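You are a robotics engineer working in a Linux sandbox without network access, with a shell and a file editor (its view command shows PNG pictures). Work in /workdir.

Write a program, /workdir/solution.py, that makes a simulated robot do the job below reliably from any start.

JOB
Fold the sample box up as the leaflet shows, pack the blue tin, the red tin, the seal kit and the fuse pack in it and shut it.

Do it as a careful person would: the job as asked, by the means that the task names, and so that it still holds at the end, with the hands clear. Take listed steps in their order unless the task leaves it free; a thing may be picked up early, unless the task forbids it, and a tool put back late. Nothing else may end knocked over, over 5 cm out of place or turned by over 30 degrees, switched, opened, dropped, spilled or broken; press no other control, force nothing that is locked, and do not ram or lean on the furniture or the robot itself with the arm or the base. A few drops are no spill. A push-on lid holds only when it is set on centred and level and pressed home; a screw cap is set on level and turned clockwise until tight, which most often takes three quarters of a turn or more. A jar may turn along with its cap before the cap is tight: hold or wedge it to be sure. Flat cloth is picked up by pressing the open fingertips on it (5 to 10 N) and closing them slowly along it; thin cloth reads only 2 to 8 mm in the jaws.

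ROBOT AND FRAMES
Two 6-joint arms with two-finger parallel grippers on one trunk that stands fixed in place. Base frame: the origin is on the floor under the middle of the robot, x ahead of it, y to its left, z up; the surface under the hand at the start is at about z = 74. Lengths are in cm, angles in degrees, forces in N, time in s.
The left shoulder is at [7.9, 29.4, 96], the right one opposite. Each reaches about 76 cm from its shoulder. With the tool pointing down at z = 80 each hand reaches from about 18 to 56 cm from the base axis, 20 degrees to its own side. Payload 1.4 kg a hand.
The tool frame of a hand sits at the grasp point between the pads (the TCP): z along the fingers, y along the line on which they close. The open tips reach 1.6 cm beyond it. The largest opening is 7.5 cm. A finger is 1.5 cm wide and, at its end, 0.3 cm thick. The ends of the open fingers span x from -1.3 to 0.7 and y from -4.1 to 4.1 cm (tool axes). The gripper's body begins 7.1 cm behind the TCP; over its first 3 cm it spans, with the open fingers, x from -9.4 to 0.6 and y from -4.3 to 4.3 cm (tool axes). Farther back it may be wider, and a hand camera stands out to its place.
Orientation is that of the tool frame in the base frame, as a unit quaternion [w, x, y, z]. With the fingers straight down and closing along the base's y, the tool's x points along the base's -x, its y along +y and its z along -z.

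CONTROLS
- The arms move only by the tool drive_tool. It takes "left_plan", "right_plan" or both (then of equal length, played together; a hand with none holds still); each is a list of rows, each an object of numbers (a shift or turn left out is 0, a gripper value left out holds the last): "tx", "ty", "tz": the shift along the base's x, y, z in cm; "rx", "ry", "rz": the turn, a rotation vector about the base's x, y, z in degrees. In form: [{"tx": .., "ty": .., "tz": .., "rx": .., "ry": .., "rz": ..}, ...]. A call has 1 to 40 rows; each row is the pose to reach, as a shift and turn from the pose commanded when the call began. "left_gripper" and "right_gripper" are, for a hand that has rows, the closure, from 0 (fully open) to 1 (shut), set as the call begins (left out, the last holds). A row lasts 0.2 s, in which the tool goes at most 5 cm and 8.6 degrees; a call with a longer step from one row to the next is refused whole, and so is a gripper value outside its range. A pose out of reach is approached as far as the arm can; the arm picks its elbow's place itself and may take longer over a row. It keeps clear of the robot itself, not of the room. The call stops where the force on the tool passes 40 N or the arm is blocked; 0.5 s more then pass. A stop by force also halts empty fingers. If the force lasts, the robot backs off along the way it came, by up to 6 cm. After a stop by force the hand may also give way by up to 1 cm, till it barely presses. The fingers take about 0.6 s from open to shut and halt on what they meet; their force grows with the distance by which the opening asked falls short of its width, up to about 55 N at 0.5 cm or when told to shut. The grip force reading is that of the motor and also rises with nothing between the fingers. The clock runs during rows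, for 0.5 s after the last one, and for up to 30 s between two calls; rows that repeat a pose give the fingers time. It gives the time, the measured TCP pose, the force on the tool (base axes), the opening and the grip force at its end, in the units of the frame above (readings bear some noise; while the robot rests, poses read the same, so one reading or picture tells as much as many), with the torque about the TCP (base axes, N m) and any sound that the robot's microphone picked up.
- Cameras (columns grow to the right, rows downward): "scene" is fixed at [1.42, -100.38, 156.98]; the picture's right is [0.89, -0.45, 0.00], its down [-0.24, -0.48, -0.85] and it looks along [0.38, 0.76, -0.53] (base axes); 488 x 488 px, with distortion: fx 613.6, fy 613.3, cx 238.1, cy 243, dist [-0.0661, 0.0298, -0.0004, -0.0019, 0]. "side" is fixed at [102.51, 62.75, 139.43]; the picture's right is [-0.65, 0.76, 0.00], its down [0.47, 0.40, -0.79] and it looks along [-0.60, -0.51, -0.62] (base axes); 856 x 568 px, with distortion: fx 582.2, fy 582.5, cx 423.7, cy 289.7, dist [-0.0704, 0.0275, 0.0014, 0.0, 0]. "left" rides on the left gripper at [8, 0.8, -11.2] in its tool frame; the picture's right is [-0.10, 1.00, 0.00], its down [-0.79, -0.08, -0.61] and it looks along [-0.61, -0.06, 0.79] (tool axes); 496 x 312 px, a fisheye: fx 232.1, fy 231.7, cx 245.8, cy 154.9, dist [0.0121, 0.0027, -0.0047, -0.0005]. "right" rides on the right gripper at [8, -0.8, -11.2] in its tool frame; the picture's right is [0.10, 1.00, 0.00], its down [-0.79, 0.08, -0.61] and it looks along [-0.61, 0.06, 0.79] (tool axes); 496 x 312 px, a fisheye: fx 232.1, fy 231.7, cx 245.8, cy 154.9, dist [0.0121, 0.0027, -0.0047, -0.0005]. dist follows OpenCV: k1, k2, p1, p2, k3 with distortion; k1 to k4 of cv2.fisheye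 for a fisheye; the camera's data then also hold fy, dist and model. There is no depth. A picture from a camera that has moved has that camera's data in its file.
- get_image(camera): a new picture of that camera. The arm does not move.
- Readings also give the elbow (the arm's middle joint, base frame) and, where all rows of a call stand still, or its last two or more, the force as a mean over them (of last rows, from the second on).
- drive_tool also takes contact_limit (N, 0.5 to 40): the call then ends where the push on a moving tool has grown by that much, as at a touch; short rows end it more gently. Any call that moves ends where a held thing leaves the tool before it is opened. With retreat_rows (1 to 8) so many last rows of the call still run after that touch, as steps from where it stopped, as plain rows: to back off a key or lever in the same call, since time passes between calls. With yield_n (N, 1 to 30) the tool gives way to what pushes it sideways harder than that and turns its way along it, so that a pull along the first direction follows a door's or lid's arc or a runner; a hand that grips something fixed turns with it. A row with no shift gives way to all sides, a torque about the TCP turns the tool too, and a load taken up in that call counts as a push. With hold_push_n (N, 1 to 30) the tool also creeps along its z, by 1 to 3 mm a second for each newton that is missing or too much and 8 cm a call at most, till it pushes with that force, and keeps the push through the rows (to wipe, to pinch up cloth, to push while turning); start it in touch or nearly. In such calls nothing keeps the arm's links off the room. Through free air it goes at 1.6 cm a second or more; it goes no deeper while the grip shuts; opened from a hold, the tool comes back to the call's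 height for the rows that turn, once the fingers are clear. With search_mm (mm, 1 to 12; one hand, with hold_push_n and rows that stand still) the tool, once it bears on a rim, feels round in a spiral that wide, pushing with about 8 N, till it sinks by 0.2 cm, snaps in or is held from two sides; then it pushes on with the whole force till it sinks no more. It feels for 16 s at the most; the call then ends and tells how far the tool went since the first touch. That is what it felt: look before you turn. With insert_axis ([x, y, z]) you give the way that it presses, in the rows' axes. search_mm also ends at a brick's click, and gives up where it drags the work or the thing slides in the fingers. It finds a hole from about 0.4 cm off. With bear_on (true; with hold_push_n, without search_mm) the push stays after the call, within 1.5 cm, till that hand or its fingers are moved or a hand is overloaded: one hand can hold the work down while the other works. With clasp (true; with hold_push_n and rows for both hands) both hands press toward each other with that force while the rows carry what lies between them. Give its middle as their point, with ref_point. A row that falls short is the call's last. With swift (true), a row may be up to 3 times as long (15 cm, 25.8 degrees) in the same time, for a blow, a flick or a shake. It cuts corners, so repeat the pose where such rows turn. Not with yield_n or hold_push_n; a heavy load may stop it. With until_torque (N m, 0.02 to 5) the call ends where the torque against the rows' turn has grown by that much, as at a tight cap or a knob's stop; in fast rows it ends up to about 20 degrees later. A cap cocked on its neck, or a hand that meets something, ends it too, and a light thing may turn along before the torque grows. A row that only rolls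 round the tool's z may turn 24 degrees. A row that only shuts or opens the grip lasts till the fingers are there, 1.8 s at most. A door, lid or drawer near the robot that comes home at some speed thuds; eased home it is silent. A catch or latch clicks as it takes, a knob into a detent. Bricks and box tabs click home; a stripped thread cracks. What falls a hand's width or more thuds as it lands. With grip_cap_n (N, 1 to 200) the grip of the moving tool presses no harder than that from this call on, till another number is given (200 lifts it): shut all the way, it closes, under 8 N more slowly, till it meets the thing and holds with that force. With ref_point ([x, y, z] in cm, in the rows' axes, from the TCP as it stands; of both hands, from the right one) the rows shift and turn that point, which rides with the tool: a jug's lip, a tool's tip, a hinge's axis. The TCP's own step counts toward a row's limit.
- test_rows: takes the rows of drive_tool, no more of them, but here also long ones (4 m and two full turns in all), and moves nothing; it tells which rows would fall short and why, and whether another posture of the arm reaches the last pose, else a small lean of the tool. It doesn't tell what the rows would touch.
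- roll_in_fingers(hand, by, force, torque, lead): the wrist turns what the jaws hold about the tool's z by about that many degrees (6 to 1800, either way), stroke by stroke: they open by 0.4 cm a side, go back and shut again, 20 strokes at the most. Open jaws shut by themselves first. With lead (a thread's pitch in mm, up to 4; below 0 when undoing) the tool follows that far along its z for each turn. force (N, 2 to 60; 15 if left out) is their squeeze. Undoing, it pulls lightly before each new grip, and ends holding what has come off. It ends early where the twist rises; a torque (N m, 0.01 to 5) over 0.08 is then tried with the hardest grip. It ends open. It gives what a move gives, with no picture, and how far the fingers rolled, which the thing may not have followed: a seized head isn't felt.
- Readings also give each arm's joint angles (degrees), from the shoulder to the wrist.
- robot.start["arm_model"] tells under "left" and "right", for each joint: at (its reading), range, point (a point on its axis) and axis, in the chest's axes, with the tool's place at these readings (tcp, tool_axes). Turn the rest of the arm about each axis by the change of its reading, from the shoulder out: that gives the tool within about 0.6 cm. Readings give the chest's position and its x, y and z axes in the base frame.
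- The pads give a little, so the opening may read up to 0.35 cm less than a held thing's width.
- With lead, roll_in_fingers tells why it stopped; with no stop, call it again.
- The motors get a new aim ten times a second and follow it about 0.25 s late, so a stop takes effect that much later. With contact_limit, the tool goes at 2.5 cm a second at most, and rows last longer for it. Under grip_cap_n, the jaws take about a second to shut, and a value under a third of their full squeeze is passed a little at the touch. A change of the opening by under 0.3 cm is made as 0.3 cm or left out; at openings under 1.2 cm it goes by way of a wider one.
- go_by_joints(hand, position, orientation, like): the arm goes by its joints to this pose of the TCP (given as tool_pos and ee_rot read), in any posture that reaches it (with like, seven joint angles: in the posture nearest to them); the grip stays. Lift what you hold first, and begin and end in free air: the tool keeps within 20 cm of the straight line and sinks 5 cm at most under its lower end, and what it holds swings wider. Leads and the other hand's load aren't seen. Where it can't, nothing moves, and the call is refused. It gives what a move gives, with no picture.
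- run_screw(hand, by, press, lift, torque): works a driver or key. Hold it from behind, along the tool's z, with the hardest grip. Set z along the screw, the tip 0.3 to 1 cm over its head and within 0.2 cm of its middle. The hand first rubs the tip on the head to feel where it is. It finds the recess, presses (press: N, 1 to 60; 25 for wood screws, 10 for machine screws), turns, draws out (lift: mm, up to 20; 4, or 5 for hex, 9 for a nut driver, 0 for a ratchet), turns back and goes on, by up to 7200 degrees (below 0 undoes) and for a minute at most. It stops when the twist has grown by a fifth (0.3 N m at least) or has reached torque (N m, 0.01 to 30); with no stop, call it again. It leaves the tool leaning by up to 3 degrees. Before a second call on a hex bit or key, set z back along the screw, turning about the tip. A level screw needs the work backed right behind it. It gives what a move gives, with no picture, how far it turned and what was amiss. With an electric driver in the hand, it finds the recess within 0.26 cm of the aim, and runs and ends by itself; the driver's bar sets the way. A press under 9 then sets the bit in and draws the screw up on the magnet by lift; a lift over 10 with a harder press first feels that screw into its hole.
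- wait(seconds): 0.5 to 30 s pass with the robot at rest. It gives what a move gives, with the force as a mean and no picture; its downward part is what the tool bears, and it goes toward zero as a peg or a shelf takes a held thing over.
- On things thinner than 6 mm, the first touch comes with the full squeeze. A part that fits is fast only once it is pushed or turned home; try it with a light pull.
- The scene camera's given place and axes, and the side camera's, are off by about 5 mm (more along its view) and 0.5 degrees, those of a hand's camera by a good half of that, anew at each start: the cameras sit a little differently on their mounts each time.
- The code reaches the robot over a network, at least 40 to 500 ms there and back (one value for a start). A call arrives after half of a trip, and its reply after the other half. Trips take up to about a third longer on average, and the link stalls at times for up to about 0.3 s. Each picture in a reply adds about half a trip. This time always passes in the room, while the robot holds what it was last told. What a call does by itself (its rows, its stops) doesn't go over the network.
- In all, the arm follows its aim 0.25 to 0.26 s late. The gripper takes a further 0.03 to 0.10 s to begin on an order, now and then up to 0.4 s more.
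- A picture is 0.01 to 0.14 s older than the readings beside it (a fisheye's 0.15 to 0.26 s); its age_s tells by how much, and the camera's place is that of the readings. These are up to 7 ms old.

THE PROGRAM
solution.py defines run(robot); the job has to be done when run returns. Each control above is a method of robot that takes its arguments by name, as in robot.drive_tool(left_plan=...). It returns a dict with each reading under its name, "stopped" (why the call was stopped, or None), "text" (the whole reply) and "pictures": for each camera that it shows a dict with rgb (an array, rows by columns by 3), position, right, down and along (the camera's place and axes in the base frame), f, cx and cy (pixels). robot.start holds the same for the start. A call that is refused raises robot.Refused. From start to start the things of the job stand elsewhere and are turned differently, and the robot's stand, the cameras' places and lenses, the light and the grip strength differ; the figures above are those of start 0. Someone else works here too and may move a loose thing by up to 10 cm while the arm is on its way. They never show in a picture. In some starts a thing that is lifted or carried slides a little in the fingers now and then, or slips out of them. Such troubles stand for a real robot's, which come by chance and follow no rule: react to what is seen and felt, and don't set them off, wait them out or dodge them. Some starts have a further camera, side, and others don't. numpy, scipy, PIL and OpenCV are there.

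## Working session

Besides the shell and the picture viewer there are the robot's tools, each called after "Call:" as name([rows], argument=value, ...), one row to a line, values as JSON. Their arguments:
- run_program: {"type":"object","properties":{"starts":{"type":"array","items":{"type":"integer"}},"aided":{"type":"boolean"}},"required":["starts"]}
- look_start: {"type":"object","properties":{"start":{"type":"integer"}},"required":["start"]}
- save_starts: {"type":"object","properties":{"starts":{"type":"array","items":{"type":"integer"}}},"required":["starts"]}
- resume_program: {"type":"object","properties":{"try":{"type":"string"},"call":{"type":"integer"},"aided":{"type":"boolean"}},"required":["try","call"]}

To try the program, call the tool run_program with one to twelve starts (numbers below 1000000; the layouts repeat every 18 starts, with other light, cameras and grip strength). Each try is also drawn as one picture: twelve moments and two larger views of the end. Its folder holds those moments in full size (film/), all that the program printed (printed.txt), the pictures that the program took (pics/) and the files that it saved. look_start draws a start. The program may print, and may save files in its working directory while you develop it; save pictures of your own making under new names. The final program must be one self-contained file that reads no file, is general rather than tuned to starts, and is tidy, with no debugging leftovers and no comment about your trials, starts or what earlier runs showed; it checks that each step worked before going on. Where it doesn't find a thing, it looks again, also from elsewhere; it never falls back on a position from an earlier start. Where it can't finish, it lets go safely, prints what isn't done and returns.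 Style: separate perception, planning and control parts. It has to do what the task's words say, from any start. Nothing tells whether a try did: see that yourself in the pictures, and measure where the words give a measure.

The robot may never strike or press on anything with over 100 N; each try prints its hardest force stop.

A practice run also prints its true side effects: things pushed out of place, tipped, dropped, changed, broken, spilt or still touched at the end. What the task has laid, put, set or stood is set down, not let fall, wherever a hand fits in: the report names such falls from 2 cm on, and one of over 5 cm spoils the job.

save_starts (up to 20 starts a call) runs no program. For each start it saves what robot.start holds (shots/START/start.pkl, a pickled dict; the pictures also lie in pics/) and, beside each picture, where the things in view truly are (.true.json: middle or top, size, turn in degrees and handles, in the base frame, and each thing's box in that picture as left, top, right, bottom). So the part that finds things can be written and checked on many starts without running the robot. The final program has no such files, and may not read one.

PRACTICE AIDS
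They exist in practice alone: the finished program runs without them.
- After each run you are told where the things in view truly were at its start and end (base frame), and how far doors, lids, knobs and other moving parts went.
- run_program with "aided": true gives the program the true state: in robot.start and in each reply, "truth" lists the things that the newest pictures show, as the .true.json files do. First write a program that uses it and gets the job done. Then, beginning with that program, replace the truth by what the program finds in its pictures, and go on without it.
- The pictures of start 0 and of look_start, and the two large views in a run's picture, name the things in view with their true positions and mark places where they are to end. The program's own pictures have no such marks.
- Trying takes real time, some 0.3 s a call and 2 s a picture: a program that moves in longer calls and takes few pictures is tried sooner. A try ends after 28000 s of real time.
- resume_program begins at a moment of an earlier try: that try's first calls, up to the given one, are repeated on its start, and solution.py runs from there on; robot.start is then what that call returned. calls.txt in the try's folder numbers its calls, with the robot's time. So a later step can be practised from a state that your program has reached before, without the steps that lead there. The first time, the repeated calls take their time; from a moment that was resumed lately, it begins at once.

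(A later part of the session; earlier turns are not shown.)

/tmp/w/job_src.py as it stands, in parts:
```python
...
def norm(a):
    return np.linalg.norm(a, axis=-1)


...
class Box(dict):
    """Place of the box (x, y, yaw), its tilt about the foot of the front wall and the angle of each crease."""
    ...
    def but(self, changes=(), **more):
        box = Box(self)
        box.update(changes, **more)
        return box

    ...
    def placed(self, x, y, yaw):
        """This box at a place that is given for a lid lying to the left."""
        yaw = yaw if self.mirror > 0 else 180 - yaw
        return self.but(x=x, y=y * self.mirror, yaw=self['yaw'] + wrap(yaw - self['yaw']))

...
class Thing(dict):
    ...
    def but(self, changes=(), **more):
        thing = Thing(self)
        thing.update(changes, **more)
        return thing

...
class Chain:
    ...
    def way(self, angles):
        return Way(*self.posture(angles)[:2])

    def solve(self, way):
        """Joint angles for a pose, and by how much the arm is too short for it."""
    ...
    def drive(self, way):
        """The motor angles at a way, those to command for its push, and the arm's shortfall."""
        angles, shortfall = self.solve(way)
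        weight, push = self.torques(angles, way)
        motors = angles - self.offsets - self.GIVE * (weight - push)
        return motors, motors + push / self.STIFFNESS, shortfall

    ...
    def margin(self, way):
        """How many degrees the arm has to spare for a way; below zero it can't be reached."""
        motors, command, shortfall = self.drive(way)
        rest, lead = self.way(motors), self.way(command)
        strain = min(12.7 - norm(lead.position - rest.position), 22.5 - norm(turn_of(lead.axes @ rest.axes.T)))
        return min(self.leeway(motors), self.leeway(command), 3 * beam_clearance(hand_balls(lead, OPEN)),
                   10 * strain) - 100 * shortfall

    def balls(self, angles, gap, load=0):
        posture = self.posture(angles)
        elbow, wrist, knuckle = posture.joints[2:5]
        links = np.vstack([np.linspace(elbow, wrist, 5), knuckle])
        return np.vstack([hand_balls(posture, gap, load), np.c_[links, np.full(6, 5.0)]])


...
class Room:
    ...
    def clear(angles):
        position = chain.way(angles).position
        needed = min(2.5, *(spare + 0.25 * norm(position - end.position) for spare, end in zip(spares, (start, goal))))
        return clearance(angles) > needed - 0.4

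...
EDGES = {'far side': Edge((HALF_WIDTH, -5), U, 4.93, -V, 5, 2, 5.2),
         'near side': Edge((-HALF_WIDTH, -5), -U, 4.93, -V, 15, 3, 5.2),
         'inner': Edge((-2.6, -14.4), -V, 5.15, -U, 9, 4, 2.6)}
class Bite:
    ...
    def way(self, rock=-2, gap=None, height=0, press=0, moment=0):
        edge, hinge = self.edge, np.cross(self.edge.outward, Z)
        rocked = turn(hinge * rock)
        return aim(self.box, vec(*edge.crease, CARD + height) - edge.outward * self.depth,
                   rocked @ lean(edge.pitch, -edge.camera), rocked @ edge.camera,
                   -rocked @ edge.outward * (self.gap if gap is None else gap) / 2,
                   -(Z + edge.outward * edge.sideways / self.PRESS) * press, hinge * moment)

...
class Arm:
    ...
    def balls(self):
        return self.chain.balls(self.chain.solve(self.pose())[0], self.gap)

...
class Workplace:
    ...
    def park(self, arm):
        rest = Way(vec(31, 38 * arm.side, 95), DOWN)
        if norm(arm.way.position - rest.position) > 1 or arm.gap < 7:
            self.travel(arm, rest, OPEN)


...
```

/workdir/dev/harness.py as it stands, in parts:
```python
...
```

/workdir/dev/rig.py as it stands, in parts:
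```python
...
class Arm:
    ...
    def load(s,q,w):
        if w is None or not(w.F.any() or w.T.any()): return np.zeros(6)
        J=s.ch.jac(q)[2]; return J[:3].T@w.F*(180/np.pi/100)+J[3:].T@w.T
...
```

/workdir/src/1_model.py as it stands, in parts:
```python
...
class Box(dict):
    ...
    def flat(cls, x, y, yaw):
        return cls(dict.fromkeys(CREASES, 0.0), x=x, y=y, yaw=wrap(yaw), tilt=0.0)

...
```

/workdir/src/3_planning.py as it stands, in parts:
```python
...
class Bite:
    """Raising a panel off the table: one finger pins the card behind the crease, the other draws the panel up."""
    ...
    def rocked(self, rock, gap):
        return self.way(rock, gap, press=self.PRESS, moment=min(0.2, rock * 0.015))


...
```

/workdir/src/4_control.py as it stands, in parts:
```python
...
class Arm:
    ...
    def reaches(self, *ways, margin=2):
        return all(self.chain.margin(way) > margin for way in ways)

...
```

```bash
        grip = grip._replace(heading=grip.heading + (0 if thing.kind.round else thing['yaw'] - before['yaw']))
        way = holding_way(thing.foot, grip.heading, grip.slant)
        arm.move(way.backed(3), way, step=1.5)
        arm.grip(0, rows=6, cap=14)
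        if abs(arm.gap - grip.width) < 0.7:
            arm.holding = name
            arm.move(way.shifted(Z * 2), way.backed(4).shifted(Z * 2), step=2)
            return grip
        arm.grip(OPEN)
        arm.move(way.backed(6))
    raise Trouble(f'the {name} cannot be taken')


def set_down(place, grip, foot, heading):
    arm, name = grip.arm, grip.arm.holding
    way = holding_way(foot, heading, grip.slant)
    arm.move(way.shifted(Z * 1.5), step=2)
    arm.move(way.shifted(-Z * 0.4), step=0.6)
    arm.grip(min(OPEN, arm.gap + 1.2), rows=3)
    arm.holding = None
    thing = place.things[name]
    place.things[name] = thing.but(x=foot[0], y=foot[1], z=foot[2], yaw=thing['yaw'] + heading - grip.heading)
    arm.move(way.backed(3), way.backed(7), step=2)


def put_aside(place, name, kept_free):
    """Move a thing to a spot that is easy to reach and lies outside the cells that are to be kept free."""
    grip = pick(place, name)
    if grip is None:
        raise Trouble(f'the {name} is out of reach')
    arm, thing = grip.arm, place.things[name]
    shoulder, room = arm.chain.joints[0], place.room(arm)
    others = [other for other in place.things.values() if other is not thing]
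    for foot in free_spots(thing, others, place.top & (kept_free == 0), shoulder):
        heading = grip.heading + atan(*(foot - shoulder)[1::-1]) - atan(*(thing.foot - shoulder)[1::-1])
        way = holding_way(foot, heading, grip.slant)
        if usable(arm, way, room, OPEN) > 1.5:
            place.travel(arm, way.shifted(Z * 4))
            return set_down(place, grip, foot, heading)
    arm.move(holding_way(thing.foot, grip.heading, grip.slant).shifted(Z * 2))
    set_down(place, grip, thing.foot, grip.heading)
    raise Trouble(f'there is no room for the {name}')


def make_room(place):
    """Move the things aside that lie where the box is folded."""
    swept = swept_cells(place.box)
    for name, thing in list(place.things.items()):
        if sample(distance_to(swept), on_grid(thing.corners())).min() < 2:
            put_aside(place, name, swept)
    for arm in place.arms:
        place.park(arm)


def pack(place, name):
    grip = pick(place, name, upright=True)
    if grip is None:
        put_aside(place, name, paint(GRID.shape[:2], [on_grid(outline) for outline in place.box.outlines()]))
        grip = pick(place, name, upright=True)
    if grip is None:
        raise Trouble(f'the {name} is out of reach')
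    arm, thing = grip.arm, place.things[name]
    others = [place.things[other] for other in place.packed]

    def slot(box):
        for foot, heading in slots(box, thing, others, arm):
            if arm.reaches(holding_way(foot, heading), holding_way(foot, heading).shifted(Z * 7)):
                return foot, heading
        raise Trouble(f'no place in the box is free for the {name}')

    place.approach(arm, lambda box: holding_way(*slot(box)).shifted(Z * 7))
    arm.move(holding_way(*slot(place.box)).shifted(Z * 7))
    set_down(place, grip, *slot(place.box))
    place.view(arm)
    place.packed.append(name)
    place.park(arm)


# --- folding -----------------------------------------------------------------

def slide_blank(place, station):
    """Slide the box to a place, under two hands that press on its base and on its lid."""
    arms = {place.front: (-7, 20), place.back: (22, -20)}
    goal = place.box.placed(*station)

    def way(box, arm, z, press=0, pull=NONE):
        v, slant = arms[arm]
        tip, push = goal.local(box.world(vec(along[arm], v, z))), pull @ goal.frame()[0] - Z * press
        return aim(goal, tip, lean(slant, V), -U, push=push)

    def both(ways_for, step):
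        place.rig.play({arm: arm.rows(ways_for(arm), step) for arm in arms})

    def pulling(arm, path):
        pulls = [5 * unit(way(b, arm, 0).position - way(a, arm, 0).position) for a, b in zip(path, path[1:])]
        return [way(box, arm, CARD, 12, pull) for box, pull in zip(path, pulls[:1] + pulls)]

    for _ in range(5):
        if place.box.distance(goal) < 1.4:
            return
        farthest = 1 if place.box['far side'] > 20 else 7
        along = {arm: np.clip(38 - (place.box.world(V * v)[0] + goal.world(V * v)[0]) / 2, -7, farthest)
                 for arm, (v, _) in arms.items()}
        place.travel(place.back, way(place.box, place.back, 7), 0, 15)
        place.approach(place.front, lambda box: way(box, place.front, 7), 0, 15, helpers=[place.back])
        if norm(place.back.way.tip - way(place.box, place.back, 7).tip) > 3:
            continue
        path = slide_path(place.box, goal)
        both(lambda arm: [way(path[0], arm, 1.5), way(path[0], arm, CARD, 12)], 2)
        ways = {arm: pulling(arm, path) for arm in arms}
        count = int(place.box.distance(goal) / 3) + 2
        place.rig.play({arm: arm.rows([a.toward(b, (i + 1) / count) for a, b in zip([arm.way] + ways[arm], ways[arm])
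                                       for i in range(count)]) for arm in arms})
        both(lambda arm: [way(goal, arm, CARD, 6), way(goal, arm, 3), way(goal, arm, 7)], 2)
        place.box = goal
        place.look(place.front, place.back)
    if place.box.distance(goal) > 2.5:
        raise Trouble('the box does not slide to its place')


def bite(place, edge, angle):
    """Raise a panel further; from about 20 degrees on, fold it right over so that its crease takes a set."""
    arm, plan = place.front, Bite(place.box, edge, angle)
    cap = 12 if angle < 30 else 20
    rock = next((rock for rock in range(24 if angle < 8 else 32, 14, -2)
                 if arm.reaches(plan.rocked(rock, 6), plan.rocked(rock, 3))), 16)
    arm.move(plan.way(height=6), plan.way(height=1.2), gap=plan.gap)
    arm.move(plan.way(), plan.way(press=plan.PRESS, moment=-0.2), step=1.5)
    if angle < 45:
        arm.grip(plan.span - 2, cap=cap)
    gap = arm.gap
    arm.move(*[plan.rocked(r, gap - 0.02 * r) for r in np.linspace(0, rock, 5)[1:]], gap=gap - 1.6, cap=cap, spin=8.2)
    folded = (plan.depth * sin(166) + CARD) / sin(166 - rock)
    while angle > 18 and arm.gap > folded + 0.3:
        gap = arm.gap
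        next_gap = max(folded, gap - 1.3)
        arm.move(plan.rocked(rock, next_gap), plan.rocked(rock, next_gap), gap=next_gap - 0.1, cap=cap + 2, step=0.5)
        if gap - arm.gap < 0.25:
            break
    place.rig.wait(4)
    over = arm.gap < folded + 1
    arm.move(plan.way(10, press=3), gap=plan.gap)
    arm.move(plan.way(height=2), plan.way(height=8))
    return over


def brace_way(box, v, toward, z=CARD, press=0, slant=25):
    """Shut fingers that hold the box down, with the hand leaning out of the other's way."""
    return aim(box, vec(0, v, z), lean(slant, toward), -toward, push=-Z * press)


def brace(place, arm, v, toward, press, slant=25):
    place.approach(arm, lambda box: brace_way(box, v, toward, 8, 0, slant), 0, 15)
    arm.move(brace_way(place.box, v, toward, 1.2, 0, slant), brace_way(place.box, v, toward, CARD, press, slant), step=2)


def unbrace(arm):
    arm.move(arm.pose(), arm.pose().shifted(Z * 8))


def raise_side(place, side):
    name, folds = side + ' side', 0
    station = FOR_FRONT
    if side == 'near':
        station = (max(FOR_NEAR_SIDE[0], place.edge + 16.5) if place.edge < 25.7 else 38.5, *FOR_NEAR_SIDE[1:])
    for count in range(10):
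        if place.box.distance(place.box.placed(*station)) > (3 if count else 1.4):
            slide_blank(place, station)
        watch = brace_way(place.box.placed(*station), 22, -V, 13)
        if norm(place.back.way.tip - watch.tip) > 1:
            place.travel(place.back, watch, 0, 15)
        place.approach(place.front, lambda box: Bite(box, EDGES[name], box[name]).way(height=8), OPEN,
                       helpers=[place.back], creases=[name], doubt=15 if count else 6)
        angle = place.box[name]
        if folds and angle > (83.5, 81, 78, 74)[min(folds, 4) - 1]:
            return
        over = bite(place, EDGES[name], angle)
        folds += over
        place.expect({name: max(angle, 78) if over else angle + 13})
    raise Trouble(f'the {name} does not stay up')


def fold_ear(place, arm, side, end):
    name, inward, out = f'{side} {end} ear', -U * SIDES[side], V * ENDS[end]

    def way(box, angle, height=0, off=0, moment=0):
        along = out * cos(angle) + inward * sin(angle)
        tip = out * EAR_CREASE - inward * (HALF_WIDTH + off) + along * (5.2 if side == 'far' else 3.7) + Z * (2.9 + height)
        return aim(box, tip, -Z, along * SIDES[side], twist=np.cross(out, inward) * moment)

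    def start(box):
        return next((a for a in (0, 8, 16, 24) if arm.reaches(way(box, box[name] + a), margin=3)), 32) + box[name]

    off = 2.9 * cos(place.box[side + ' side'])
    place.approach(arm, lambda box: way(box, start(box), 5, off), 5)
    box, angle = place.box, start(place.box)
    arm.move(way(box, angle, 3, off), way(box, angle, 0, off), step=2)
    arm.move(way(box, angle, 0, off / 2), *3 * [way(box, angle)], gap=0, cap=30)
    if not 0.08 < arm.gap < 0.7:
        raise Trouble(f'the {name} is not between the fingers')
    arm.move(*[way(box, a, moment=0.08) for a in (45, 75, 105, 135, 163, 163) if a > angle])
    held = arm.gap > 0.08
    arm.move(way(box, 125), way(box, 88))
    arm.grip(2.5)
    arm.move(way(box, 88, 5))
    place.expect({name: 85})
    if not held:
        place.look(arm, creases=[name], doubt=30)
        raise Trouble(f'the {name} slipped out of the fingers')


def fold_ears(place, end):
    arm, holder = (place.front, place.back)[::-ENDS[end]]
    if place.box.distance(place.box.placed(*FOR_FRONT)) > 2.5:
        slide_blank(place, FOR_FRONT)
    place.travel(arm, brace_way(place.box, 20 * ENDS[end], -V * ENDS[end], 11))
    brace(place, holder, -16.5 * ENDS[end], V * ENDS[end], 15)
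    for side in SIDES:
        if place.box[f'{side} {end} ear'] < 70:
            fold_ear(place, arm, side, end)
    unbrace(holder)


def raise_front(place):
    """Lift the end of the front flap, get a finger under it and push the front wall up."""
    arm, flap = place.front, ['front', 'top', 'inner']

    def lifted():
        return place.box.outlines()[list(PANELS).index('inner')][:, 2].max() - TABLE

    def under(v, z, push=(0, 0)):
        return astride(place.box, v, z, 45, -3.7, push)

    def arc(angle, radius):
        return under(-HALF_DEPTH - radius * cos(angle) - 0.25 * sin(angle), 0.15 + radius * sin(angle) - 0.25 * cos(angle),
                     vec(sin(angle), cos(angle) / 2) * 22 / radius)

    place.travel(place.back, brace_way(place.box, 22, -V, 13), 0, 15)
    for count in range(5):
        place.approach(arm, lambda box: Bite(box, EDGES['inner'], 0).way(height=8), OPEN, creases=flap, doubt=8)
        if lifted() > 1.05:
            break
        bite(place, EDGES['inner'], 0)
        place.expect({'inner': place.box['inner'] + 5, 'top': place.box['top'] + 3})
    place.travel(arm, under(-22, 5), 7.4, 30)
    brace(place, place.back, 4.5, -V, 20, 33)
    arm.move(under(-21, 0.2, (0, -2)), under(-18.3, 0.2, (1, -2)), step=1.5)
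    arm.move(arc(15, 8.7), arc(30, 8.3), step=1)
    arm.move(arc(50, 6.5), arc(70, 4.6), arc(88, 4.4), step=1.5)
    place.rig.wait(4)
    arm.move(arc(60, 4.4), under(-17, 3), under(-19, 8), under(-19, 8))
    place.expect({'front': 50})
    place.look(arm, creases=flap, doubt=14)
    if place.box['front'] < 30:
        raise Trouble('the front wall does not stay up')


def roll_front(place):
    """Sweep the top and the inner wall over the ears and squeeze the inner wall against the front wall."""
    arm = place.front

    def lead(v, z, slant, gap, push=(0, 0)):
        return astride(place.box, v, z, slant, gap / 2, push)

    arm.move(lead(-17, 7, 35, 4.5), gap=4.5)
    arm.move(lead(-13, 6, 35, 4.5), lead(-10, 7.1, 25, 4.5, (4, 0)), step=1.5)
    arm.move(*[lead(-HALF_DEPTH + 2.2 * sin(b) - 0.45 * cos(b), 5.07 + 2.2 * cos(b) + 0.15 * sin(b), 25 - 0.15 * b, 4.5,
                    vec(cos(b), -sin(b)) * (10 + 0.03 * b)) for b in (0, 0, 25, 25, 50, 50)], step=0.7)
    for v, z, push in ((-8.1, 5.9, (3, -12)), (-8.6, 5.3, (1, -15)), (-8.8, 5.2, (0, -19))):
        arm.move(lead(v, z, 12, 6, push), gap=6, step=1)
    place.rig.wait(5)
    arm.move(lead(-7, 5.2, 10, 4.5, (3, -8)), gap=4.5, step=1)
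    for v, z, slant, gap, push in ((-6.3, 3.8, 8, 3.6, (0, -12)), (-6.3, 2.4, 0, 3.3, (2, -12)), (-6.5, 1.3, 0, 3, (3, -8))):
        arm.move(lead(v, z, slant, gap, push), gap=gap, step=0.6, spin=4)
    arm.move(lead(-8.4, 1.3, 0, 1, (3, -8)), gap=0, cap=30, step=0.5, spin=3)
    arm.grip(0)
    arm.grip(0, cap=60)
    place.expect({'front': 90, 'top': 75, 'inner': 105, **{side + ' side': 88 for side in SIDES}})
    if not 0.5 < arm.gap < 1.4:
        raise Trouble('the inner wall does not lie against the front wall')


def click_home(place):
    """Push the inner wall down until its tabs click into their slots."""
    arm = place.front

    def pinch(z, down=0):
        return astride(place.box, FRONT_RIDGE, z, push=(0, -down))

    for cap in (22, 30, 16, 40, 22):
        if place.rig.clicks >= 2:
            break
        arm.move(arm.pose(), gap=1.8)
        arm.move(pinch(1.6))
        arm.grip(0, rows=6, cap=cap)
        for down in (20, 30):
            arm.move(pinch(1.1, down), step=0.5)
        arm.move(pinch(1.4, 3))
    arm.move(arm.pose(), gap=2.2)
    arm.move(pinch(8))
    unbrace(place.back)
    if place.rig.clicks < 2:
        raise Trouble('the tabs do not click home')


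def front_way(box, push=0, z=2.0):
    """The hand that holds the tray by its front wall."""
    return astride(box, FRONT_RIDGE, z, push=(0, -push))


def take_tray(place):
    arm = place.front
    if arm.gap < 1.4 and norm(arm.way.tip - front_way(place.box).tip) < 2:
        return
    place.approach(arm, lambda box: front_way(box, z=10), 3)
    arm.move(front_way(place.box, z=6), front_way(place.box), step=2)
    arm.grip(0, rows=3, cap=50)
    if not 0.5 < arm.gap < 1.4:
        raise Trouble('the front wall is not between the fingers')


def shift_tray(place, station):
    take_tray(place)
    goal = place.box.placed(*station)
    place.front.move(front_way(place.box, z=2.2), front_way(goal, z=2.2), front_way(goal), step=1.5, spin=3)
    place.box = goal


def lid_lookout(box):
    return aim(box, vec(-3, 33, 20), lean(25, -V), V)


def raise_lid(place):
    """Tip the tray to get a finger under the lid, and swing the lid and the back wall up."""
    arm, holder = place.back, place.front

    def under(v, z, push=(0, 0)):
        return astride(place.box, v, z, -45, 3.7, push, u=0)

    def arc(angle, radius):
        return under(HALF_DEPTH + radius * cos(angle), 0.15 + radius * sin(angle), slope(angle)[1][1:])

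    place.park(arm)
    shift_tray(place, FOR_LID)
    place.travel(arm, under(41, 8), 7.4)
    place.look(holder, arm)
    holder.move(front_way(place.box.but(tilt=14)), spin=3)
    arm.move(under(41, 4), under(38, 2), under(33, 3), step=2)
    holder.move(front_way(place.box, 12), spin=3)
    arm.move(arc(25, 24), arc(45, 23.5), arc(70, 23), arc(88, 23), arc(101, 23), step=2)
    place.rig.wait(4)
    arm.move(arc(80, 23), arc(60, 23), arc(35, 24), arc(35, 29), arc(45, 31), step=3)
    place.expect({'back': 36})
    place.look(arm, holder, creases=['back', 'lid'])
    if place.box['back'] < 22:
        raise Trouble('the back wall does not stay up')


def crease_over(place, name, way_for, peak):
    """Pinch a panel of the lid and fold it over; way_for(angle, back, moment) gives the hand's way."""
    arm, angle = place.back, place.box[name]
    arm.move(way_for(angle, 3), way_for(angle), step=2)
    arm.grip(0, rows=4, cap=50)
    if not 0.08 < arm.gap < 0.7:
        raise Trouble(f'the {name} is not between the fingers')
    arm.move(*[way_for(a, 0, 0.2) for a in (*np.linspace(angle, peak, 7)[1:], peak)])
    place.rig.wait(3)
    rest = 0.645 * (peak - 13)
    arm.move(way_for((peak + rest) / 2, 0, 0.1), way_for(rest))
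    arm.grip(2.5)
    arm.move(way_for(rest, 4))
    place.expect({name: rest - 2})


def bend_wing(place, side):
    name, out, tilt = side + ' wing', U * SIDES[side], {'far': 10, 'near': 28}[side]
    arm, holder = place.back, place.front

    def way(angle, back=0, moment=0):
        box = place.box
        along, inner = slope(box['back'] + box['lid'])
        across = out * cos(angle) + inner * sin(angle)
        tip = on_lid(box['back'], box['back'] + box['lid'], 13.2 + back, -CARD / 2) + out * WING_CREASE + across * 2.4
        return aim(box, tip, -along, -across, twist=np.cross(out, inner) * moment)

    shift_tray(place, FOR_WINGS)
    place.travel(arm, aim(place.box, vec(2 * SIDES[side], 39, 20), lean(35, -V), V), 6)
    holder.move(front_way(place.box.but(tilt=tilt), 4), spin=4)
    place.expect({'tilt': 0.92 * tilt, 'back': place.box['back'] + 0.07 * tilt})
    place.travel(arm, way(place.box[name], 6), 6)
    place.look(arm, holder, creases=['back', name], doubt=6)
    crease_over(place, name, way, 144)
    place.travel(arm, aim(place.box.but(tilt=0), vec(2 * SIDES[side], 39, 20), lean(35, -V), V))
    holder.move(front_way(place.box.but(tilt=0)), spin=4)
    place.expect({'tilt': 0})
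    place.look(arm, holder, creases=['back', name])
    if place.box[name] < 65:
        raise Trouble(f'the {name} does not stay bent')


def bend_flap(place):
    arm, holder = place.back, place.front

    def way(angle, back=0, moment=0):
        box = place.box
        rise = box['back'] + (20 - box['back']) * np.clip((angle - 15) / 85, 0, 1) * (moment > 0)
        across = slope(rise + box['lid'] + angle)[0]
        tip = on_lid(rise, rise + box['lid'], LID, -CARD / 2) + U + across * (1.4 + back)
        return aim(box, tip, -across, -U, twist=U * moment)

    shift_tray(place, FOR_PACKING)
    holder.move(front_way(place.box, 12))
    place.travel(arm, way(place.box['flap'], 7), 6)
    place.look(arm, holder, creases=['back', 'flap'], doubt=6)
    crease_over(place, 'flap', way, 100)
    arm.move(way(place.box['flap'], 8))
    place.look(arm, holder, creases=['back', 'flap'])
    if place.box['flap'] < 40:
        raise Trouble('the flap does not stay bent')
    holder.move(front_way(place.box))
    holder.grip(2.5)
    holder.move(front_way(place.box, z=9))
    for arm in place.arms:
        place.park(arm)


def crease_lid(place):
    """Swing the lid nearly shut once, so that its crease takes a set."""
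    arm, holder = place.back, place.front

    def stop(box, v, z):
        return astride(box, v, z, 45, u=0)

    def pushing(back, lid, along=15.3, off=0, push=1.2):
        return astride(place.box, *on_lid(back, lid, along, off)[1:], -45, 3.7, slope(lid)[1][1:] * push, u=0)

    place.approach(holder, lambda box: stop(box, -13, 7), 0, 45, creases=['back', 'lid'], doubt=6)
    holder.move(stop(place.box, -9.6, 2.5))
    back, lid = place.box['back'], place.box['back'] + place.box['lid']
    place.travel(arm, pushing(back, lid, 24, 0, 0), 7.4)
    arm.move(pushing(back, lid, 21, 3, 0), pushing(back, lid, 15.3, 2.5, 0), step=2)
    arm.move(pushing(45, 48), pushing(60, 68), pushing(78, 90), step=2)
    arm.move(*[pushing(84, lid) for lid in (110, 130, 145, 158)], step=1.2)
    place.rig.wait(3)
    arm.move(pushing(80, 140), pushing(70, 115), pushing(55, 90), pushing(42, 70, 15.3, 2), step=2)
    arm.move(arm.way.shifted(place.box.frame()[0] @ vec(0, 10, 3)))
    place.expect({'back': 37, 'lid': 32})
    place.look(holder, arm, creases=['back', 'lid'])
    if place.box['lid'] < 15:
        raise Trouble('the lid takes no crease')


def shut_lid(place):
    """One hand brings the lid down while the other's shut fingers steer the flap in behind the front wall."""
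    arm, guide = place.back, place.front

    def astride_lid(back, lid, push=3.5, slant=40, off=0):
        return astride(place.box, *on_lid(back, lid, 6, off)[1:], -slant, -3.7, slope(lid)[1][1:] * push, u=0)

    def horn(v, z, push=(0, 0), slant=-8):
        return astride(place.box, v, z, slant, 0, push, u=0)

    back, lid = place.box['back'], place.box['back'] + place.box['lid']
    place.travel(guide, astride(place.box, -13, 7, 45, u=0), 0, 45)
    guide.move(astride(place.box, -9.6, 2.5, 45, u=0))
    place.travel(arm, astride_lid(back, lid, 0, 55, 6), 7.4)
    arm.move(astride_lid(back, lid, 0, 55, 2))
    arm.move(astride_lid(back, lid, 0, 55), astride_lid(60, 110, slant=48), astride_lid(75, 135), astride_lid(90, 153), step=1.5)
    guide.move(horn(-13.5, 6.3))
    for v, push, slant in ((-10.5, (2, 0), -8), (-9.4, (4, -1), -8), (-7.3, (8, -1), -2)):
        guide.move(horn(v, 6.3, push, slant), step=0.7)
    for lid, push in ((162, 8), (168, 13), (174, 19)):
        arm.move(astride_lid(90, lid, push), step=0.5)
    guide.move(horn(-10, 7.5))
    arm.move(astride_lid(90, 180, 20), step=0.7)
    guide.move(horn(-6.5, 9, slant=30), horn(-6.5, 5.2, (0, -10), 30), step=1.5)
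    place.rig.wait(8)
    arm.move(astride_lid(85, 180, 0, off=4).shifted(place.box.frame()[0] @ V * 2))
    guide.move(horn(-7.5, 9, slant=30), horn(-12, 12, slant=30), step=1)
    arm.move(arm.way.shifted(place.box.frame()[0] @ vec(0, 8, 5)))
    place.expect({'back': 88, 'lid': 93, 'flap': 86, 'far wing': 88, 'near wing': 88})
    place.look(guide, arm, creases=['back', 'lid'])
    for arm in place.arms:
        place.park(arm)
    if place.box['back'] + place.box['lid'] < 175:
        raise Trouble('the lid does not stay shut')


STEPS = [('find the box', calibrate), ('find the things', take_stock), ('make room', make_room),
         *[(f'raise the {side} side', raise_side, side) for side in ('near', 'far')],
         *[(f'fold the {end} ears in', fold_ears, end) for end in ENDS],
         ('raise the front wall', raise_front), ('roll the front wall over', roll_front), ('lock the tabs', click_home),
         ('raise the lid', raise_lid), *[(f'bend the {side} wing', bend_wing, side) for side in SIDES],
         ('bend the flap', bend_flap), *[(f'pack the {name}', pack, name) for name in THINGS],
         ('crease the lid', crease_lid), ('shut the lid', shut_lid)]
E
cd /workdir/dev; cat > harness.py <<'E'
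import sys,glob,pickle,time,traceback,os,types
import numpy as np
job=types.ModuleType('job'); sys.modules['job']=job
SRC=''.join(open(p).read() for p in sorted(glob.glob('/workdir/src/*.py')))
open('job_src.py','w').write(SRC)
exec(compile(SRC,'job_src.py','exec'),job.__dict__)
from job import *
np.set_printoptions(precision=1,suppress=True,linewidth=200)
LOG=open('log.txt','a')
def log(*a): print(*a,file=LOG,flush=True)
NAMES={'front':'front wall','top':'wall top','inner':'inner wall','back':'back wall','lid':'lid','flap':'lid flap'}
class Spy:
    def __init__(s,r,n=0): s.r=r; s.start=r.start; s.n=n; s.truth={}; s.t=0; s.take(r.start); s.n=n; s.pics=0
    def take(s,r):
        s.n+=1; s.t=r.get('t',s.t)
        for t in r.get('truth',[]): s.truth[t['name']]=dict(t,n=s.n)
        return r
    def __getattr__(s,k):
        def f(**a):
            r=s.take(getattr(s.r,k)(**a)); s.pics+=k=='get_image'
            if k in('drive_tool','wait'):
                extra=[l for l in r['text'].split('\n') if not l.startswith(('t:','left_','right_','chest','left joints','right joints','stops so'))]
                if extra: log('  TEXT',s.n,r['t'],[l.replace('hand out of reach, approached as far as the arm can','SHORT')[:170] for l in extra])
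            if k=='test_rows' and('short' in r['text'] or VERB>2): log('  TEST',r['text'][:200].replace('\n',' '))
            return r
        return f
    def crease(s,c,mirror=1):
        if c not in NAMES:
            side,rest=c.split(' ',1); n=('right ' if (side=='far')==(mirror>0) else 'left ')+rest.replace('wing','lid wing')
        else: n=NAMES[c]
        t=s.truth.get('sample box '+n); return None if t is None else t['now']
VERB=1; SPY=None; PLACE=None
def tbox(place):
    b=SPY.truth['sample box']; box=Box.flat(*b['centre'][:2],b['yaw'])
    for c in CREASES: box[c]=SPY.crease(c,box.mirror) or 0.
    if b['tilt']>1:
        box['tilt']=b['tilt']; d=np.array(b['centre'])-box.world(Z*.15); box['x']+=d[0]; box['y']+=d[1]
    return box
def short(c): return ''.join(w[0] for w in c.split()) if ' ' in c else c
def state(place,only=None):
    if not SPY.truth: return ''
    b=tbox(place); return f"({b['x']:.1f},{b['y']:.1f},{b['yaw']:.0f}"+(f",t{b['tilt']}" if b['tilt'] else '')+') '+' '.join(f'{short(c)} {b[c]:.0f}' for c in only or CREASES if abs(b[c])>.5)
def st(tag,arm=None,only=None):
    x=''
    if arm and SPY.truth:
        b=tbox(PLACE); F=-np.array(PLACE.rig.reply[arm.hand+'_ft_force'])@b.frame()[0]
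        x=f'tip {b.local(arm.pose().tip)} err {norm(arm.pose().position-arm.way.position):.1f} F {np.round(F)} gap {arm.gap:.2f}'
    log('  ',tag,x,state(PLACE,only))
job.st=st; job.log=log
_look=Workplace.look
def look(self,*arms,**k):
    before=self.box; n0=SPY.n; t0=time.time(); views=[]; ov=self.view
    self.view=lambda *a,**kk:(views.append(ov(*a,**kk)),views[-1])[1]
    try: fit=_look(self,*arms,**k)
    finally: del self.view
    b=self.box; cr=k.get('creases',())
    if SPY.truth:
        t=tbox(self); e=(t.world(NONE)-b.world(NONE))@t.frame()[0]
        if cr or norm(e)>.35 or fit.support<.6 or VERB>1: log(f" look {SPY.n} v{len(views)} s{fit.support:.2f} e({e[0]:.1f},{e[1]:.1f},{wrap(t['yaw']-b['yaw']):.0f}) at({t['x']:.1f},{t['y']:.1f},{t['yaw']:.0f})",*[f'{short(c)} {b[c]:.0f}/{t[c]:.0f}' for c in cr])
    else:
        t=None
        if cr or fit.support<.6: log(f" look {SPY.n} v{len(views)} s{fit.support:.2f} at({b['x']:.1f},{b['y']:.1f},{b['yaw']:.0f})",*[f'{short(c)} {b[c]:.0f}' for c in cr])
    os.makedirs('looks',exist_ok=True)
    pickle.dump(dict(before=dict(before),after=dict(b),truth=t and dict(t),k=k,n=(n0,SPY.n),cams=[(v.position,v.axes,v.slack,v.raw) for v in views]),open(f'looks/{SPY.n}.pkl','wb'))
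    return fit
Workplace.look=look
_vi=View.__init__
def vi(s,p,slack): _vi(s,p,slack); s.raw={k:(cv2.imencode('.jpg',v[...,::-1],[1,95])[1] if k=='rgb' else v) for k,v in p.items()}
View.__init__=vi
Rig.__getstate__=lambda s:{k:v for k,v in s.__dict__.items() if k!='robot'}
def wrapf(name,after):
    f=getattr(job,name)
    def g(*a,**k):
        r=f(*a,**k); after(r,*a,**k); return r
    setattr(job,name,g)
wrapf('fit_arms',lambda r,*a:log(' calib',r[0][:,0],r[0][:,1].round(2).tolist(),'misfit %.2f'%r[2],[len(s) for s in a[1]]))
def thing_err(n,t):
    x=SPY.truth.get(n)
    return f'{n} {t.foot[:2]}'+(f" e{np.array(x['centre'][:2])-t.foot[:2]} {0 if t.kind.round else wrap(2*(x['yaw']-t['yaw']))/2:.0f}" if x else '')
wrapf('look_closely',lambda r,p,arm,n:log(' close',r,n in p.things and thing_err(n,p.things[n])))
wrapf('pick',lambda r,p,n,*a,**k:log(' pick',n,r and (r.arm.hand,round(r.heading),r.slant,r.arm.gap)))
wrapf('set_down',lambda r,p,g,foot,h:log(' set',*[thing_err(n,t) for n,t in p.things.items() if norm(t.foot-foot)<.1]))
def go(robot,src=None,first=0,last=99,verb=1,retry=False):
    """src: try folder holding the checkpoint made after step first-1"""
    global SPY,VERB,PLACE; VERB=verb
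    if src:
        place,n,truth=pickle.load(open(f'/workdir/runs/{src}/ck{first}.pkl','rb')); SPY=Spy(robot,n); SPY.truth={**truth,**SPY.truth}; place.rig.robot=SPY
        pickle.dump((place,n,truth),open(f'ck{first}.pkl','wb'))
    else: SPY=Spy(robot); place=Workplace(SPY)
    PLACE=place
    for i,(name,fn,*args) in enumerate(job.STEPS):
        if not first<=i<=last: continue
        t0=time.time(); c0=time.process_time()
        try: job.attempt(place,name,fn,*args) if retry else fn(place,*args)
        except Exception as e:
            log('FAIL',i,name,'n',SPY.n,repr(e),state(place)); log(''.join(traceback.format_tb(e.__traceback__)[-3:])[-700:] if not isinstance(e,Trouble) else [f'{f.name}:{f.lineno}' for f in traceback.extract_tb(e.__traceback__)[1:]])
            for c in list(place.fixed)+['left','right']: SPY.get_image(camera=c)
            print('FAIL',name); return place
        pickle.dump((place,SPY.n,SPY.truth),open(f'ck{i+1}.pkl','wb'))
        log(f'== ck{i+1} n{SPY.n} t{SPY.t:.0f} ({time.time()-t0:.0f}s cpu{time.process_time()-c0:.0f}) {name}',state(place))
        if name=='find the things': log('  ',[thing_err(n,t) for n,t in place.things.items()],'edge',place.edge)
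    return place
E
cat > ../solution.py <<'E'
import sys; sys.path.insert(0,'/workdir/dev')
from harness import go
def run(robot):
    go(robot,last=4,verb=3)
E
cd /tmp/w; cat > t3.py <<'E'
import sys,time; sys.path.insert(0,'/workdir/dev')
from harness import *
from cam import start
import kin,ctl
s=start(0)
for h in('left','right'):
    c=Chain(s,h); o=kin.Chain(s,h); rng=np.random.default_rng(0)
    for _ in range(3):
        q=c.rest+rng.normal(0,15,6); w=c.way(q); p,R=o.fk(q)
        print(norm(w.position-p),abs(c.solve(w)[0]-q).max().round(3),abs(c.torques(q,w)[0]-ctl.gtorque(o,q)).max().round(4),c.margin(w).round(1))
t=time.time()
for _ in range(100): c.margin(w)
print((time.time()-t)*10,'ms'); t=time.time()
for _ in range(100): c.balls(q,5)
print((time.time()-t)*10,'ms')
E
python3 t3.py
```

```text
6.331447130424989e-12 0.099 0.0 13.7
2.016237474255611e-11 0.097 0.0 32.3
2.932694538616075e-11 0.098 0.0 29.0
6.165868672079598e-12 0.07 0.0 12.2
2.0645143214953043e-11 0.069 0.0 9.2
3.07518022098748e-11 0.07 0.0 27.4
0.531773567199707 ms
0.12839794158935547 ms
```

Call:
run_program(starts=[6], aided=true)

```text
start 6: the program ran to its end; ended at 403 s after 222 calls; force stops 0; side effects: sample box right side is still touched; picture: runs/071_start6/film.png
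truly, at the start (base frame, cm): sample box middle [39.1, -6.4, 74.1], turned 10.0 degrees; blue tin middle [49.8, -34.0, 74.9], turned -15.0 degrees; sample box inside top [39.0, -6.2, 74.3], turned 10.0 degrees; red tin middle [41.3, -41.3, 74.9], turned -170.0 degrees; seal kit middle [56.4, 25.5, 74.9], turned 14.0 degrees; fuse pack middle [43.1, 35.6, 74.9], turned 116.0 degrees; sample box inner wall middle [41.9, -23.3, 74.1], turned to 0.0 degrees (shut 90.0, open 0.0); sample box back wall middle [37.1, 5.1, 74.1], turned to -0.0 degrees (shut 90.0, open 0.0); sample box lid middle [35.3, 16.0, 74.1], turned to 0.0 degrees (shut 90.0, open 0.0); sample box wall top middle [41.4, -20.6, 74.1], turned to -0.0 degrees (shut 90.0, open 0.0); sample box left lid wing middle [24.3, 14.5, 74.1], turned to 0.0 degrees (shut 90.0, open 0.0); sample box front wall middle [41.0, -17.9, 74.1], turned to -0.0 degrees (shut 90.0, open 0.0); sample box left back ear middle [25.2, 3.0, 74.1], turned to 0.0 degrees (shut 90.0, open 0.0); sample box left front ear middle [29.1, -20.0, 74.1], turned to -0.0 degrees (shut 90.0, open 0.0); sample box right lid wing middle [46.2, 18.2, 74.1], turned to 0.0 degrees (shut 90.0, open 0.0); sample box lid flap middle [33.5, 26.5, 74.1], turned to 0.0 degrees (shut 90.0, open 0.0)
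truly, at the end (base frame, cm): sample box middle [37.2, -3.4, 74.1], turned 2.0 degrees; blue tin middle [49.8, -34.0, 74.9], turned -15.0 degrees; sample box inside top [37.2, -3.2, 74.3], turned 2.0 degrees; red tin middle [41.3, -41.3, 74.9], turned -170.0 degrees; seal kit middle [49.8, 46.3, 74.9], turned 40.0 degrees; fuse pack middle [35.7, 42.0, 74.9], turned 129.0 degrees; sample box right side middle [48.4, -3.0, 76.1], turned to 53.0 degrees (shut 90.0, open 0.0); sample box right front ear middle [48.7, -14.8, 76.1], turned to 0.0 degrees (shut 90.0, open 0.0); sample box front wall middle [37.6, -15.0, 74.2], turned to 0.0 degrees (shut 90.0, open 0.0); sample box lid middle [36.5, 19.3, 74.2], turned to -0.0 degrees (shut 90.0, open 0.0); sample box wall top middle [37.7, -17.8, 74.2], turned to -0.0 degrees (shut 90.0, open 0.0); sample box right back ear middle [48.0, 8.5, 76.1], turned to 0.0 degrees (shut 90.0, open 0.0); sample box inner wall middle [37.8, -20.5, 74.2], turned to -0.0 degrees (shut 90.0, open 0.0); sample box back wall middle [36.9, 8.2, 74.2], turned to 0.0 degrees (shut 90.0, open 0.0); sample box lid flap middle [36.2, 30.0, 74.2], turned to 0.0 degrees (shut 90.0, open 0.0); sample box left lid wing middle [25.4, 19.3, 74.2], turned to 0.1 degrees (shut 90.0, open 0.0)
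truly, parts that move: sample box inner wall turns from 90 (shut) to 0 (open) degrees: 0 at the start, 0 to 0 on the way, -0 at the end; sample box back wall turns from 90 (shut) to 0 (open) degrees: -0 at the start, -0 to 0.1 on the way, 0 at the end; sample box lid turns from 90 (shut) to 0 (open) degrees: 0 at the start, -0.2 to 0 on the way, -0 at the end; sample box wall top turns from 90 (shut) to 0 (open) degrees: -0 at the start, -0 to -0 on the way, -0 at the end; sample box left lid wing turns from 90 (shut) to 0 (open) degrees: 0 at the start, 0 to 0.1 on the way, 0.1 at the end; sample box front wall turns from 90 (shut) to 0 (open) degrees: -0 at the start, -0 to 0.1 on the way, 0 at the end; sample box left back ear turns from 90 (shut) to 0 (open) degrees: 0 at the start, -35.8 to 0 on the way, -13.7 at the end; sample box left front ear turns from 90 (shut) to 0 (open) degrees: -0 at the start, -35.3 to -0 on the way, -13.4 at the end
FAIL raise the far side
```

```bash
cd /workdir; cat > dev/l.sh <<'E'
for d in $(ls -d /workdir/runs/* | tail -${2:-1}); do echo "## $(basename $d)"; grep -v "${3:-zzzz}" $d/log.txt | cut -c1-${1:-220}; done
E
sh dev/l.sh 200 1 TEST; grep TEST $(ls -d runs/* | tail -1)/log.txt | sort | uniq -c | sort -rn | head -5
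```

```text
## 071_start6
 calib [[ 0.  -0.2 -0.6  2.2  2.5  0.5]
 [ 1.5 -1.   0.3 -0.9  2.1  0.2]] [[0.36, 0.14, -0.41, -0.0, -0.03, 0.0], [0.16, 0.03, -0.36, -0.03, 0.21, 0.09]] misfit 0.71 [5, 5]
== ck1 n44 t70 (58s cpu6) find the box (39.1,-6.4,10) 
== ck2 n58 t86 (13s cpu2) find the things (39.1,-6.4,10) 
   ['blue tin [ 49.1 -34.8] e[0.7 0.8] 0', 'red tin [ 40.6 -42. ] e[0.7 0.7] 0', 'seal kit [56.5 25.1] e[-0.1  0.4] 2', 'fuse pack [43.2 35.5] e[-0.1  0.1] 0'] edge 16.5
 close True seal kit [56.4 25. ] e[-0.   0.5] 0
 pick seal kit ('left', 194, 28, 4.49)
 set seal kit [50. 46.] e[-0.2  0.3] 1
 close True fuse pack [43.6 35.3] e[-0.5  0.3] 2
 pick fuse pack ('left', -66, 0, 3.93)
 set fuse pack [36. 42.] e[-0.3  0. ] 1
== ck3 n84 t139 (36s cpu1) make room (39.1,-6.4,10) 
 look 89 v1 s0.93 e(0.6,0.2,1) at(39.1,-6.4,10)
 look 93 v1 s0.88 e(0.4,0.3,1) at(39.8,-4.3,4)
 look 100 v3 s0.89 e(0.4,0.3,1) at(39.8,-4.3,4) ns -0/0
 look 111 v3 s0.90 e(0.4,0.3,1) at(39.8,-4.3,4) ns 15/16
 look 122 v3 s0.88 e(0.2,0.5,0) at(39.7,-4.3,3) ns 31/33
 look 135 v3 s0.86 e(0.3,0.5,0) at(39.7,-4.3,3) ns 78/78
 look 148 v3 s0.80 e(0.3,0.4,1) at(39.8,-4.3,4) ns 87/88
== ck4 n148 t259 (121s cpu2) raise the near side (39.8,-4.3,4) ns 88 nfe -13 nbe -14
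 look 153 v1 s0.91 e(0.4,0.4,1) at(39.8,-4.3,4)
 look 157 v1 s0.89 e(0.5,0.3,1) at(37.7,-3.6,2)
 look 160 v1 s0.88 e(0.3,0.5,1) at(37.7,-3.6,2)
 look 164 v1 s0.88 e(0.4,0.3,1) at(37.3,-3.6,2)
 look 167 v1 s0.93 e(0.3,0.4,1) at(37.3,-3.6,2)
 look 171 v1 s0.88 e(0.4,0.3,1) at(37.2,-3.5,2)
 look 178 v3 s0.78 e(0.5,0.2,1) at(37.2,-3.5,2) fs 0/0
 look 189 v3 s0.77 e(0.3,0.2,1) at(37.1,-3.5,2) fs 8/8
 look 200 v3 s0.77 e(0.4,0.2,1) at(37.4,-3.5,2) fs 15/17
 look 211 v3 s0.78 e(0.5,0.2,1) at(37.6,-3.5,2) fs 19/24
  TEXT 218 400.6 ['stopped in row 3 (right hand): the arm was blocked (hand on something outside); the commanded pose is now the measured one']
FAIL 4 raise the far side n 218 Trouble('a move was cut short (stopped in row 3 (right hand): the arm was blocked (hand on something outside); the commanded pose is now the measured one)') (37.2,-3.4,
['raise_side:1462', 'bite:1422', 'move:1039', 'play:1084']
     31   TEST every row is in reach
```

```bash
cd /workdir; sed -n '209,221p' runs/071_start6/calls.txt | cut -c1-160; wc -l src/*; cd /tmp/w; cat > t4.py <<'E'
import sys,time; sys.path.insert(0,'/workdir/dev')
from harness import *
place,n,tr=pickle.load(open('/workdir/runs/071_start6/ck4.pkl','rb')); arm=place.front
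for name,xs in (('far side',(32,33,34,35,36,37)),('near side',(36,37,38,39,41,43))):
  for y,yaw in ((-3.5,-1),(-3.5,-8),(-3.5,6),(-8,0),(0,0)):
    out=[]
    for x in xs:
        b=Box.flat(x,y,yaw); r=[]
        for a in (20,70):
            p=Bite(b,EDGES[name],a); r.append(next((k for k in range(36,8,-2) if arm.reaches(p.rocked(k,6),p.rocked(k,3))),0)*arm.reaches(p.way(height=8),p.way(press=24,moment=-.2)))
        out.append(f'{x}:{r}')
    print(name,y,yaw,*out)
E
python3 t4.py
```

```text
209 381.9 s get_image
210 382.5 s get_image
211 383.0 s get_image
212 384.9 s drive_tool
213 387.3 s drive_tool
214 393.2 s drive_tool
215 394.8 s drive_tool
216 396.7 s drive_tool
217 398.6 s drive_tool
218 400.6 s drive_tool
219 400.9 s get_image
220 401.4 s get_image
221 402.0 s get_image
  233 src/1_model.py
  359 src/2_perception.py
  386 src/3_planning.py
  189 src/4_control.py
  613 src/5_steps.py
 1780 total
far side -3.5 -1 32:[28, 32] 33:[26, 30] 34:[26, 28] 35:[24, 28] 36:[22, 26] 37:[22, 26]
far side -3.5 -8 32:[34, 36] 33:[32, 36] 34:[32, 36] 35:[30, 34] 36:[28, 32] 37:[26, 32]
far side -3.5 6 32:[24, 26] 33:[22, 26] 34:[22, 24] 35:[20, 24] 36:[18, 22] 37:[18, 22]
far side -8 0 32:[26, 28] 33:[24, 28] 34:[24, 26] 35:[22, 26] 36:[22, 24] 37:[22, 24]
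far side 0 0 32:[28, 32] 33:[26, 30] 34:[24, 30] 35:[22, 28] 36:[22, 26] 37:[20, 24]
near side -3.5 -1 36:[0, 36] 37:[0, 36] 38:[0, 36] 39:[36, 36] 41:[36, 36] 43:[36, 36]
near side -3.5 -8 36:[0, 36] 37:[0, 36] 38:[0, 36] 39:[36, 36] 41:[36, 36] 43:[36, 36]
near side -3.5 6 36:[0, 36] 37:[0, 36] 38:[36, 36] 39:[36, 36] 41:[36, 36] 43:[36, 36]
near side -8 0 36:[0, 36] 37:[0, 36] 38:[0, 36] 39:[36, 36] 41:[36, 36] 43:[36, 36]
near side 0 0 36:[0, 36] 37:[0, 36] 38:[0, 36] 39:[36, 36] 41:[36, 36] 43:[36, 36]
```

```bash
cd /workdir/dev; cat > dry.py <<'E'
import sys,time; sys.path.insert(0,'/workdir/dev')
import harness
from harness import *
REC=[]
def mock(place):
    def play(plans,gap=None,cap=None):
        rig=place.rig; rig.reply=dict(rig.reply); st=traceback.extract_stack()
        f=[x for x in st if x.filename=='job_src.py' and x.name not in('move','grip','play','both','travel','approach','park')][-1]; tr=any(x.name=='travel' for x in st)
        for arm,rows in plans.items():
            other=[a for a in place.arms if a is not arm][0].balls()
            g=arm.gap if gap is None else gap
            for r in rows:
                b=arm.chain.balls(arm.chain.solve(r.command)[0],g)
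                REC.append((f.name,f.lineno,arm.hand[0],tr,arm.chain.margin(r.way),(norm(b[:,None,:3]-other[:,:3])-b[:,3:]-other[:,3]).min()))
            arm.command,arm.way=rows[-1]; w=arm.chain.way(arm.chain.drive(arm.way)[0]); q=Rotation.from_matrix(w.axes).as_quat()
            rig.reply[arm.hand+'_tool_pos']=list(w.position); rig.reply[arm.hand+'_ee_rot']=[q[3],*q[:3]]
            if gap is not None: rig.reply[arm.hand+'_finger_gap']=gap if gap>0 else {'roll_front':.9,'take_tray':.9,'click_home':.9}.get(f.name,.21)
        if f.name=='click_home' and gap==0: rig.clicks=2
    place.rig.play=play; place.rig.wait=lambda s:0; place.look=lambda *a,**k:0
    for a in place.arms: a.allows=lambda r:True
def run(place,fn,*args):
    REC.clear(); t=time.time(); err=''
    try: fn(place,*args)
    except Trouble as e: err=str(e)+str([f.lineno for f in traceback.extract_tb(e.__traceback__)[1:]])
    w=[r for r in REC if not r[3]] or REC or [('',0,'',0,99,99)]; m=min(w,key=lambda r:r[4]); o=min(w,key=lambda r:r[5])
    return f'{m[4]:.0f}@{m[2]}{m[1]} arms {o[5]:.0f}@{o[1]} rows {sum(r[3] for r in REC)} {err}'
def load(src,k):
    place=pickle.load(open(f'/workdir/runs/{src}/ck{k}.pkl','rb'))[0]; mock(place); return place
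E
cd /tmp/w; cat > t5.py <<'E'
import sys; sys.path.insert(0,'/workdir/dev')
from dry import *
job.slide_blank=lambda *a:0
for stn in ((36,-3.5,-1),(35,-4,-7),(36,-4,-7),(37.5,-4,-1),(36,-7,-1),(36,0,-1),(36,-3.5,5)):
    p=load('071_start6',4); p.box=p.box.placed(*stn).but({'far side':85,'near side':85}); print(stn)
    for a in p.arms: p.park(a)
    print('  ',*[run(p,*s[1:])+' |' for s in STEPS[5:10]])
p.box=p.box.placed(36,-3.5,-1)
for s in STEPS[10:14]+STEPS[18:]: print(s[0],run(p,*s[1:]))
E
python3 t5.py
```

```text
(36, -3.5, -1)Traceback (most recent call last):
  File "/tmp/w/t5.py", line 6, in <module>
    for a in p.arms: p.park(a)
                     ~~~~~~^^^
  File "job_src.py", line 1165, in park
    self.travel(arm, rest, OPEN)
    ~~~~~~~~~~~^^^^^^^^^^^^^^^^^
  File "job_src.py", line 1149, in travel
    return self.rig.play({arm: rows}, gap, cap)
           ~~~~~~~~~~~~~^^^^^^^^^^^^^^^^^^^^^^^
  File "/workdir/dev/dry.py", line 8, in play
    f=[x for x in st if x.filename=='job_src.py' and x.name not in('move','grip','play','both','travel','approach','park')][-1]; tr=any(x.name=='travel' for x in st)
      ~~~~~~~~~~~~~~~~~~~~~~~~~~~~~~~~~~~~~~~~~~~~~~~~~~~~~~~~~~~~~~~~~~~~~~~~~~~~~~~~~~~~~~~~~~~~~~~~~~~~~~~~~~~~~~~~~~~~~^^^^
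IndexError: list index out of range
```

```bash
cd /workdir/dev; sed -i "s/'approach','park')\]\[-1\]/'approach')][-1]/" dry.py; cd /tmp/w; python3 t5.py
```

```text
(36, -3.5, -1)
   11@r1482 arms 6@1486 rows 79  | 10@l1482 arms 6@1486 rows 64  | 12@r1413 arms 2@1534 rows 66  | 25@r1555 arms -0@1559 rows 0  | 25@r1582 arms 1@1579 rows 0  |
(35, -4, -7)
   6@r1482 arms 6@1486 rows 74  | 9@l1482 arms 7@1486 rows 65  | 5@r1413 arms 3@1534 rows 68  | 16@r1550 arms -0@1559 rows 0  | 20@r1582 arms 1@1579 rows 0  |
(36, -4, -7)
   9@r1482 arms 6@1486 rows 77  | 10@l1482 arms 7@1486 rows 66  | 8@r1413 arms 3@1534 rows 68  | 19@r1550 arms -0@1559 rows 0  | 23@r1582 arms 1@1579 rows 0  |
(37.5, -4, -1)
   5@r1482 arms 6@1486 rows 81  | 11@l1482 arms 7@1486 rows 66  | 17@r1413 arms 2@1534 rows 65  | 30@r1555 arms -0@1559 rows 0  | 30@r1582 arms 1@1579 rows 0  |
(36, -7, -1)
   8@r1482 arms 6@1486 rows 69  | 5@l1482 arms 6@1486 rows 68  | 12@r1413 arms 2@1534 rows 64  | 26@r1555 arms -0@1559 rows 0  | 26@r1582 arms 1@1579 rows 0  |
(36, 0, -1)
   4@r1482 arms 6@1486 rows 67  | 7@l1482 arms 6@1486 rows 60  | 12@r1413 arms 2@1534 rows 67  | 24@r1555 arms -0@1559 rows 0  | 25@r1582 arms 1@1579 rows 0  |
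(36, -3.5, 5)
   13@r1482 arms 6@1486 rows 79  | 8@l1486 arms 6@1486 rows 61  | 17@r1413 arms 2@1534 rows 64  | 30@r1559 arms -0@1559 rows 0  | 28@r1582 arms 1@1579 rows 0  |
raise the lid 13@l1637 arms 4@1635 rows 41 
bend the far wing 6@l1651 arms 24@1651 rows 54 
bend the near wing -1@l1647 arms 19@1654 rows 83 
bend the flap 3@l1701 arms 18@1651 rows 55 
crease the lid 13@l1731 arms 3@1728 rows 27 
shut the lid 13@l1760 arms 4@1756 rows 41 
```

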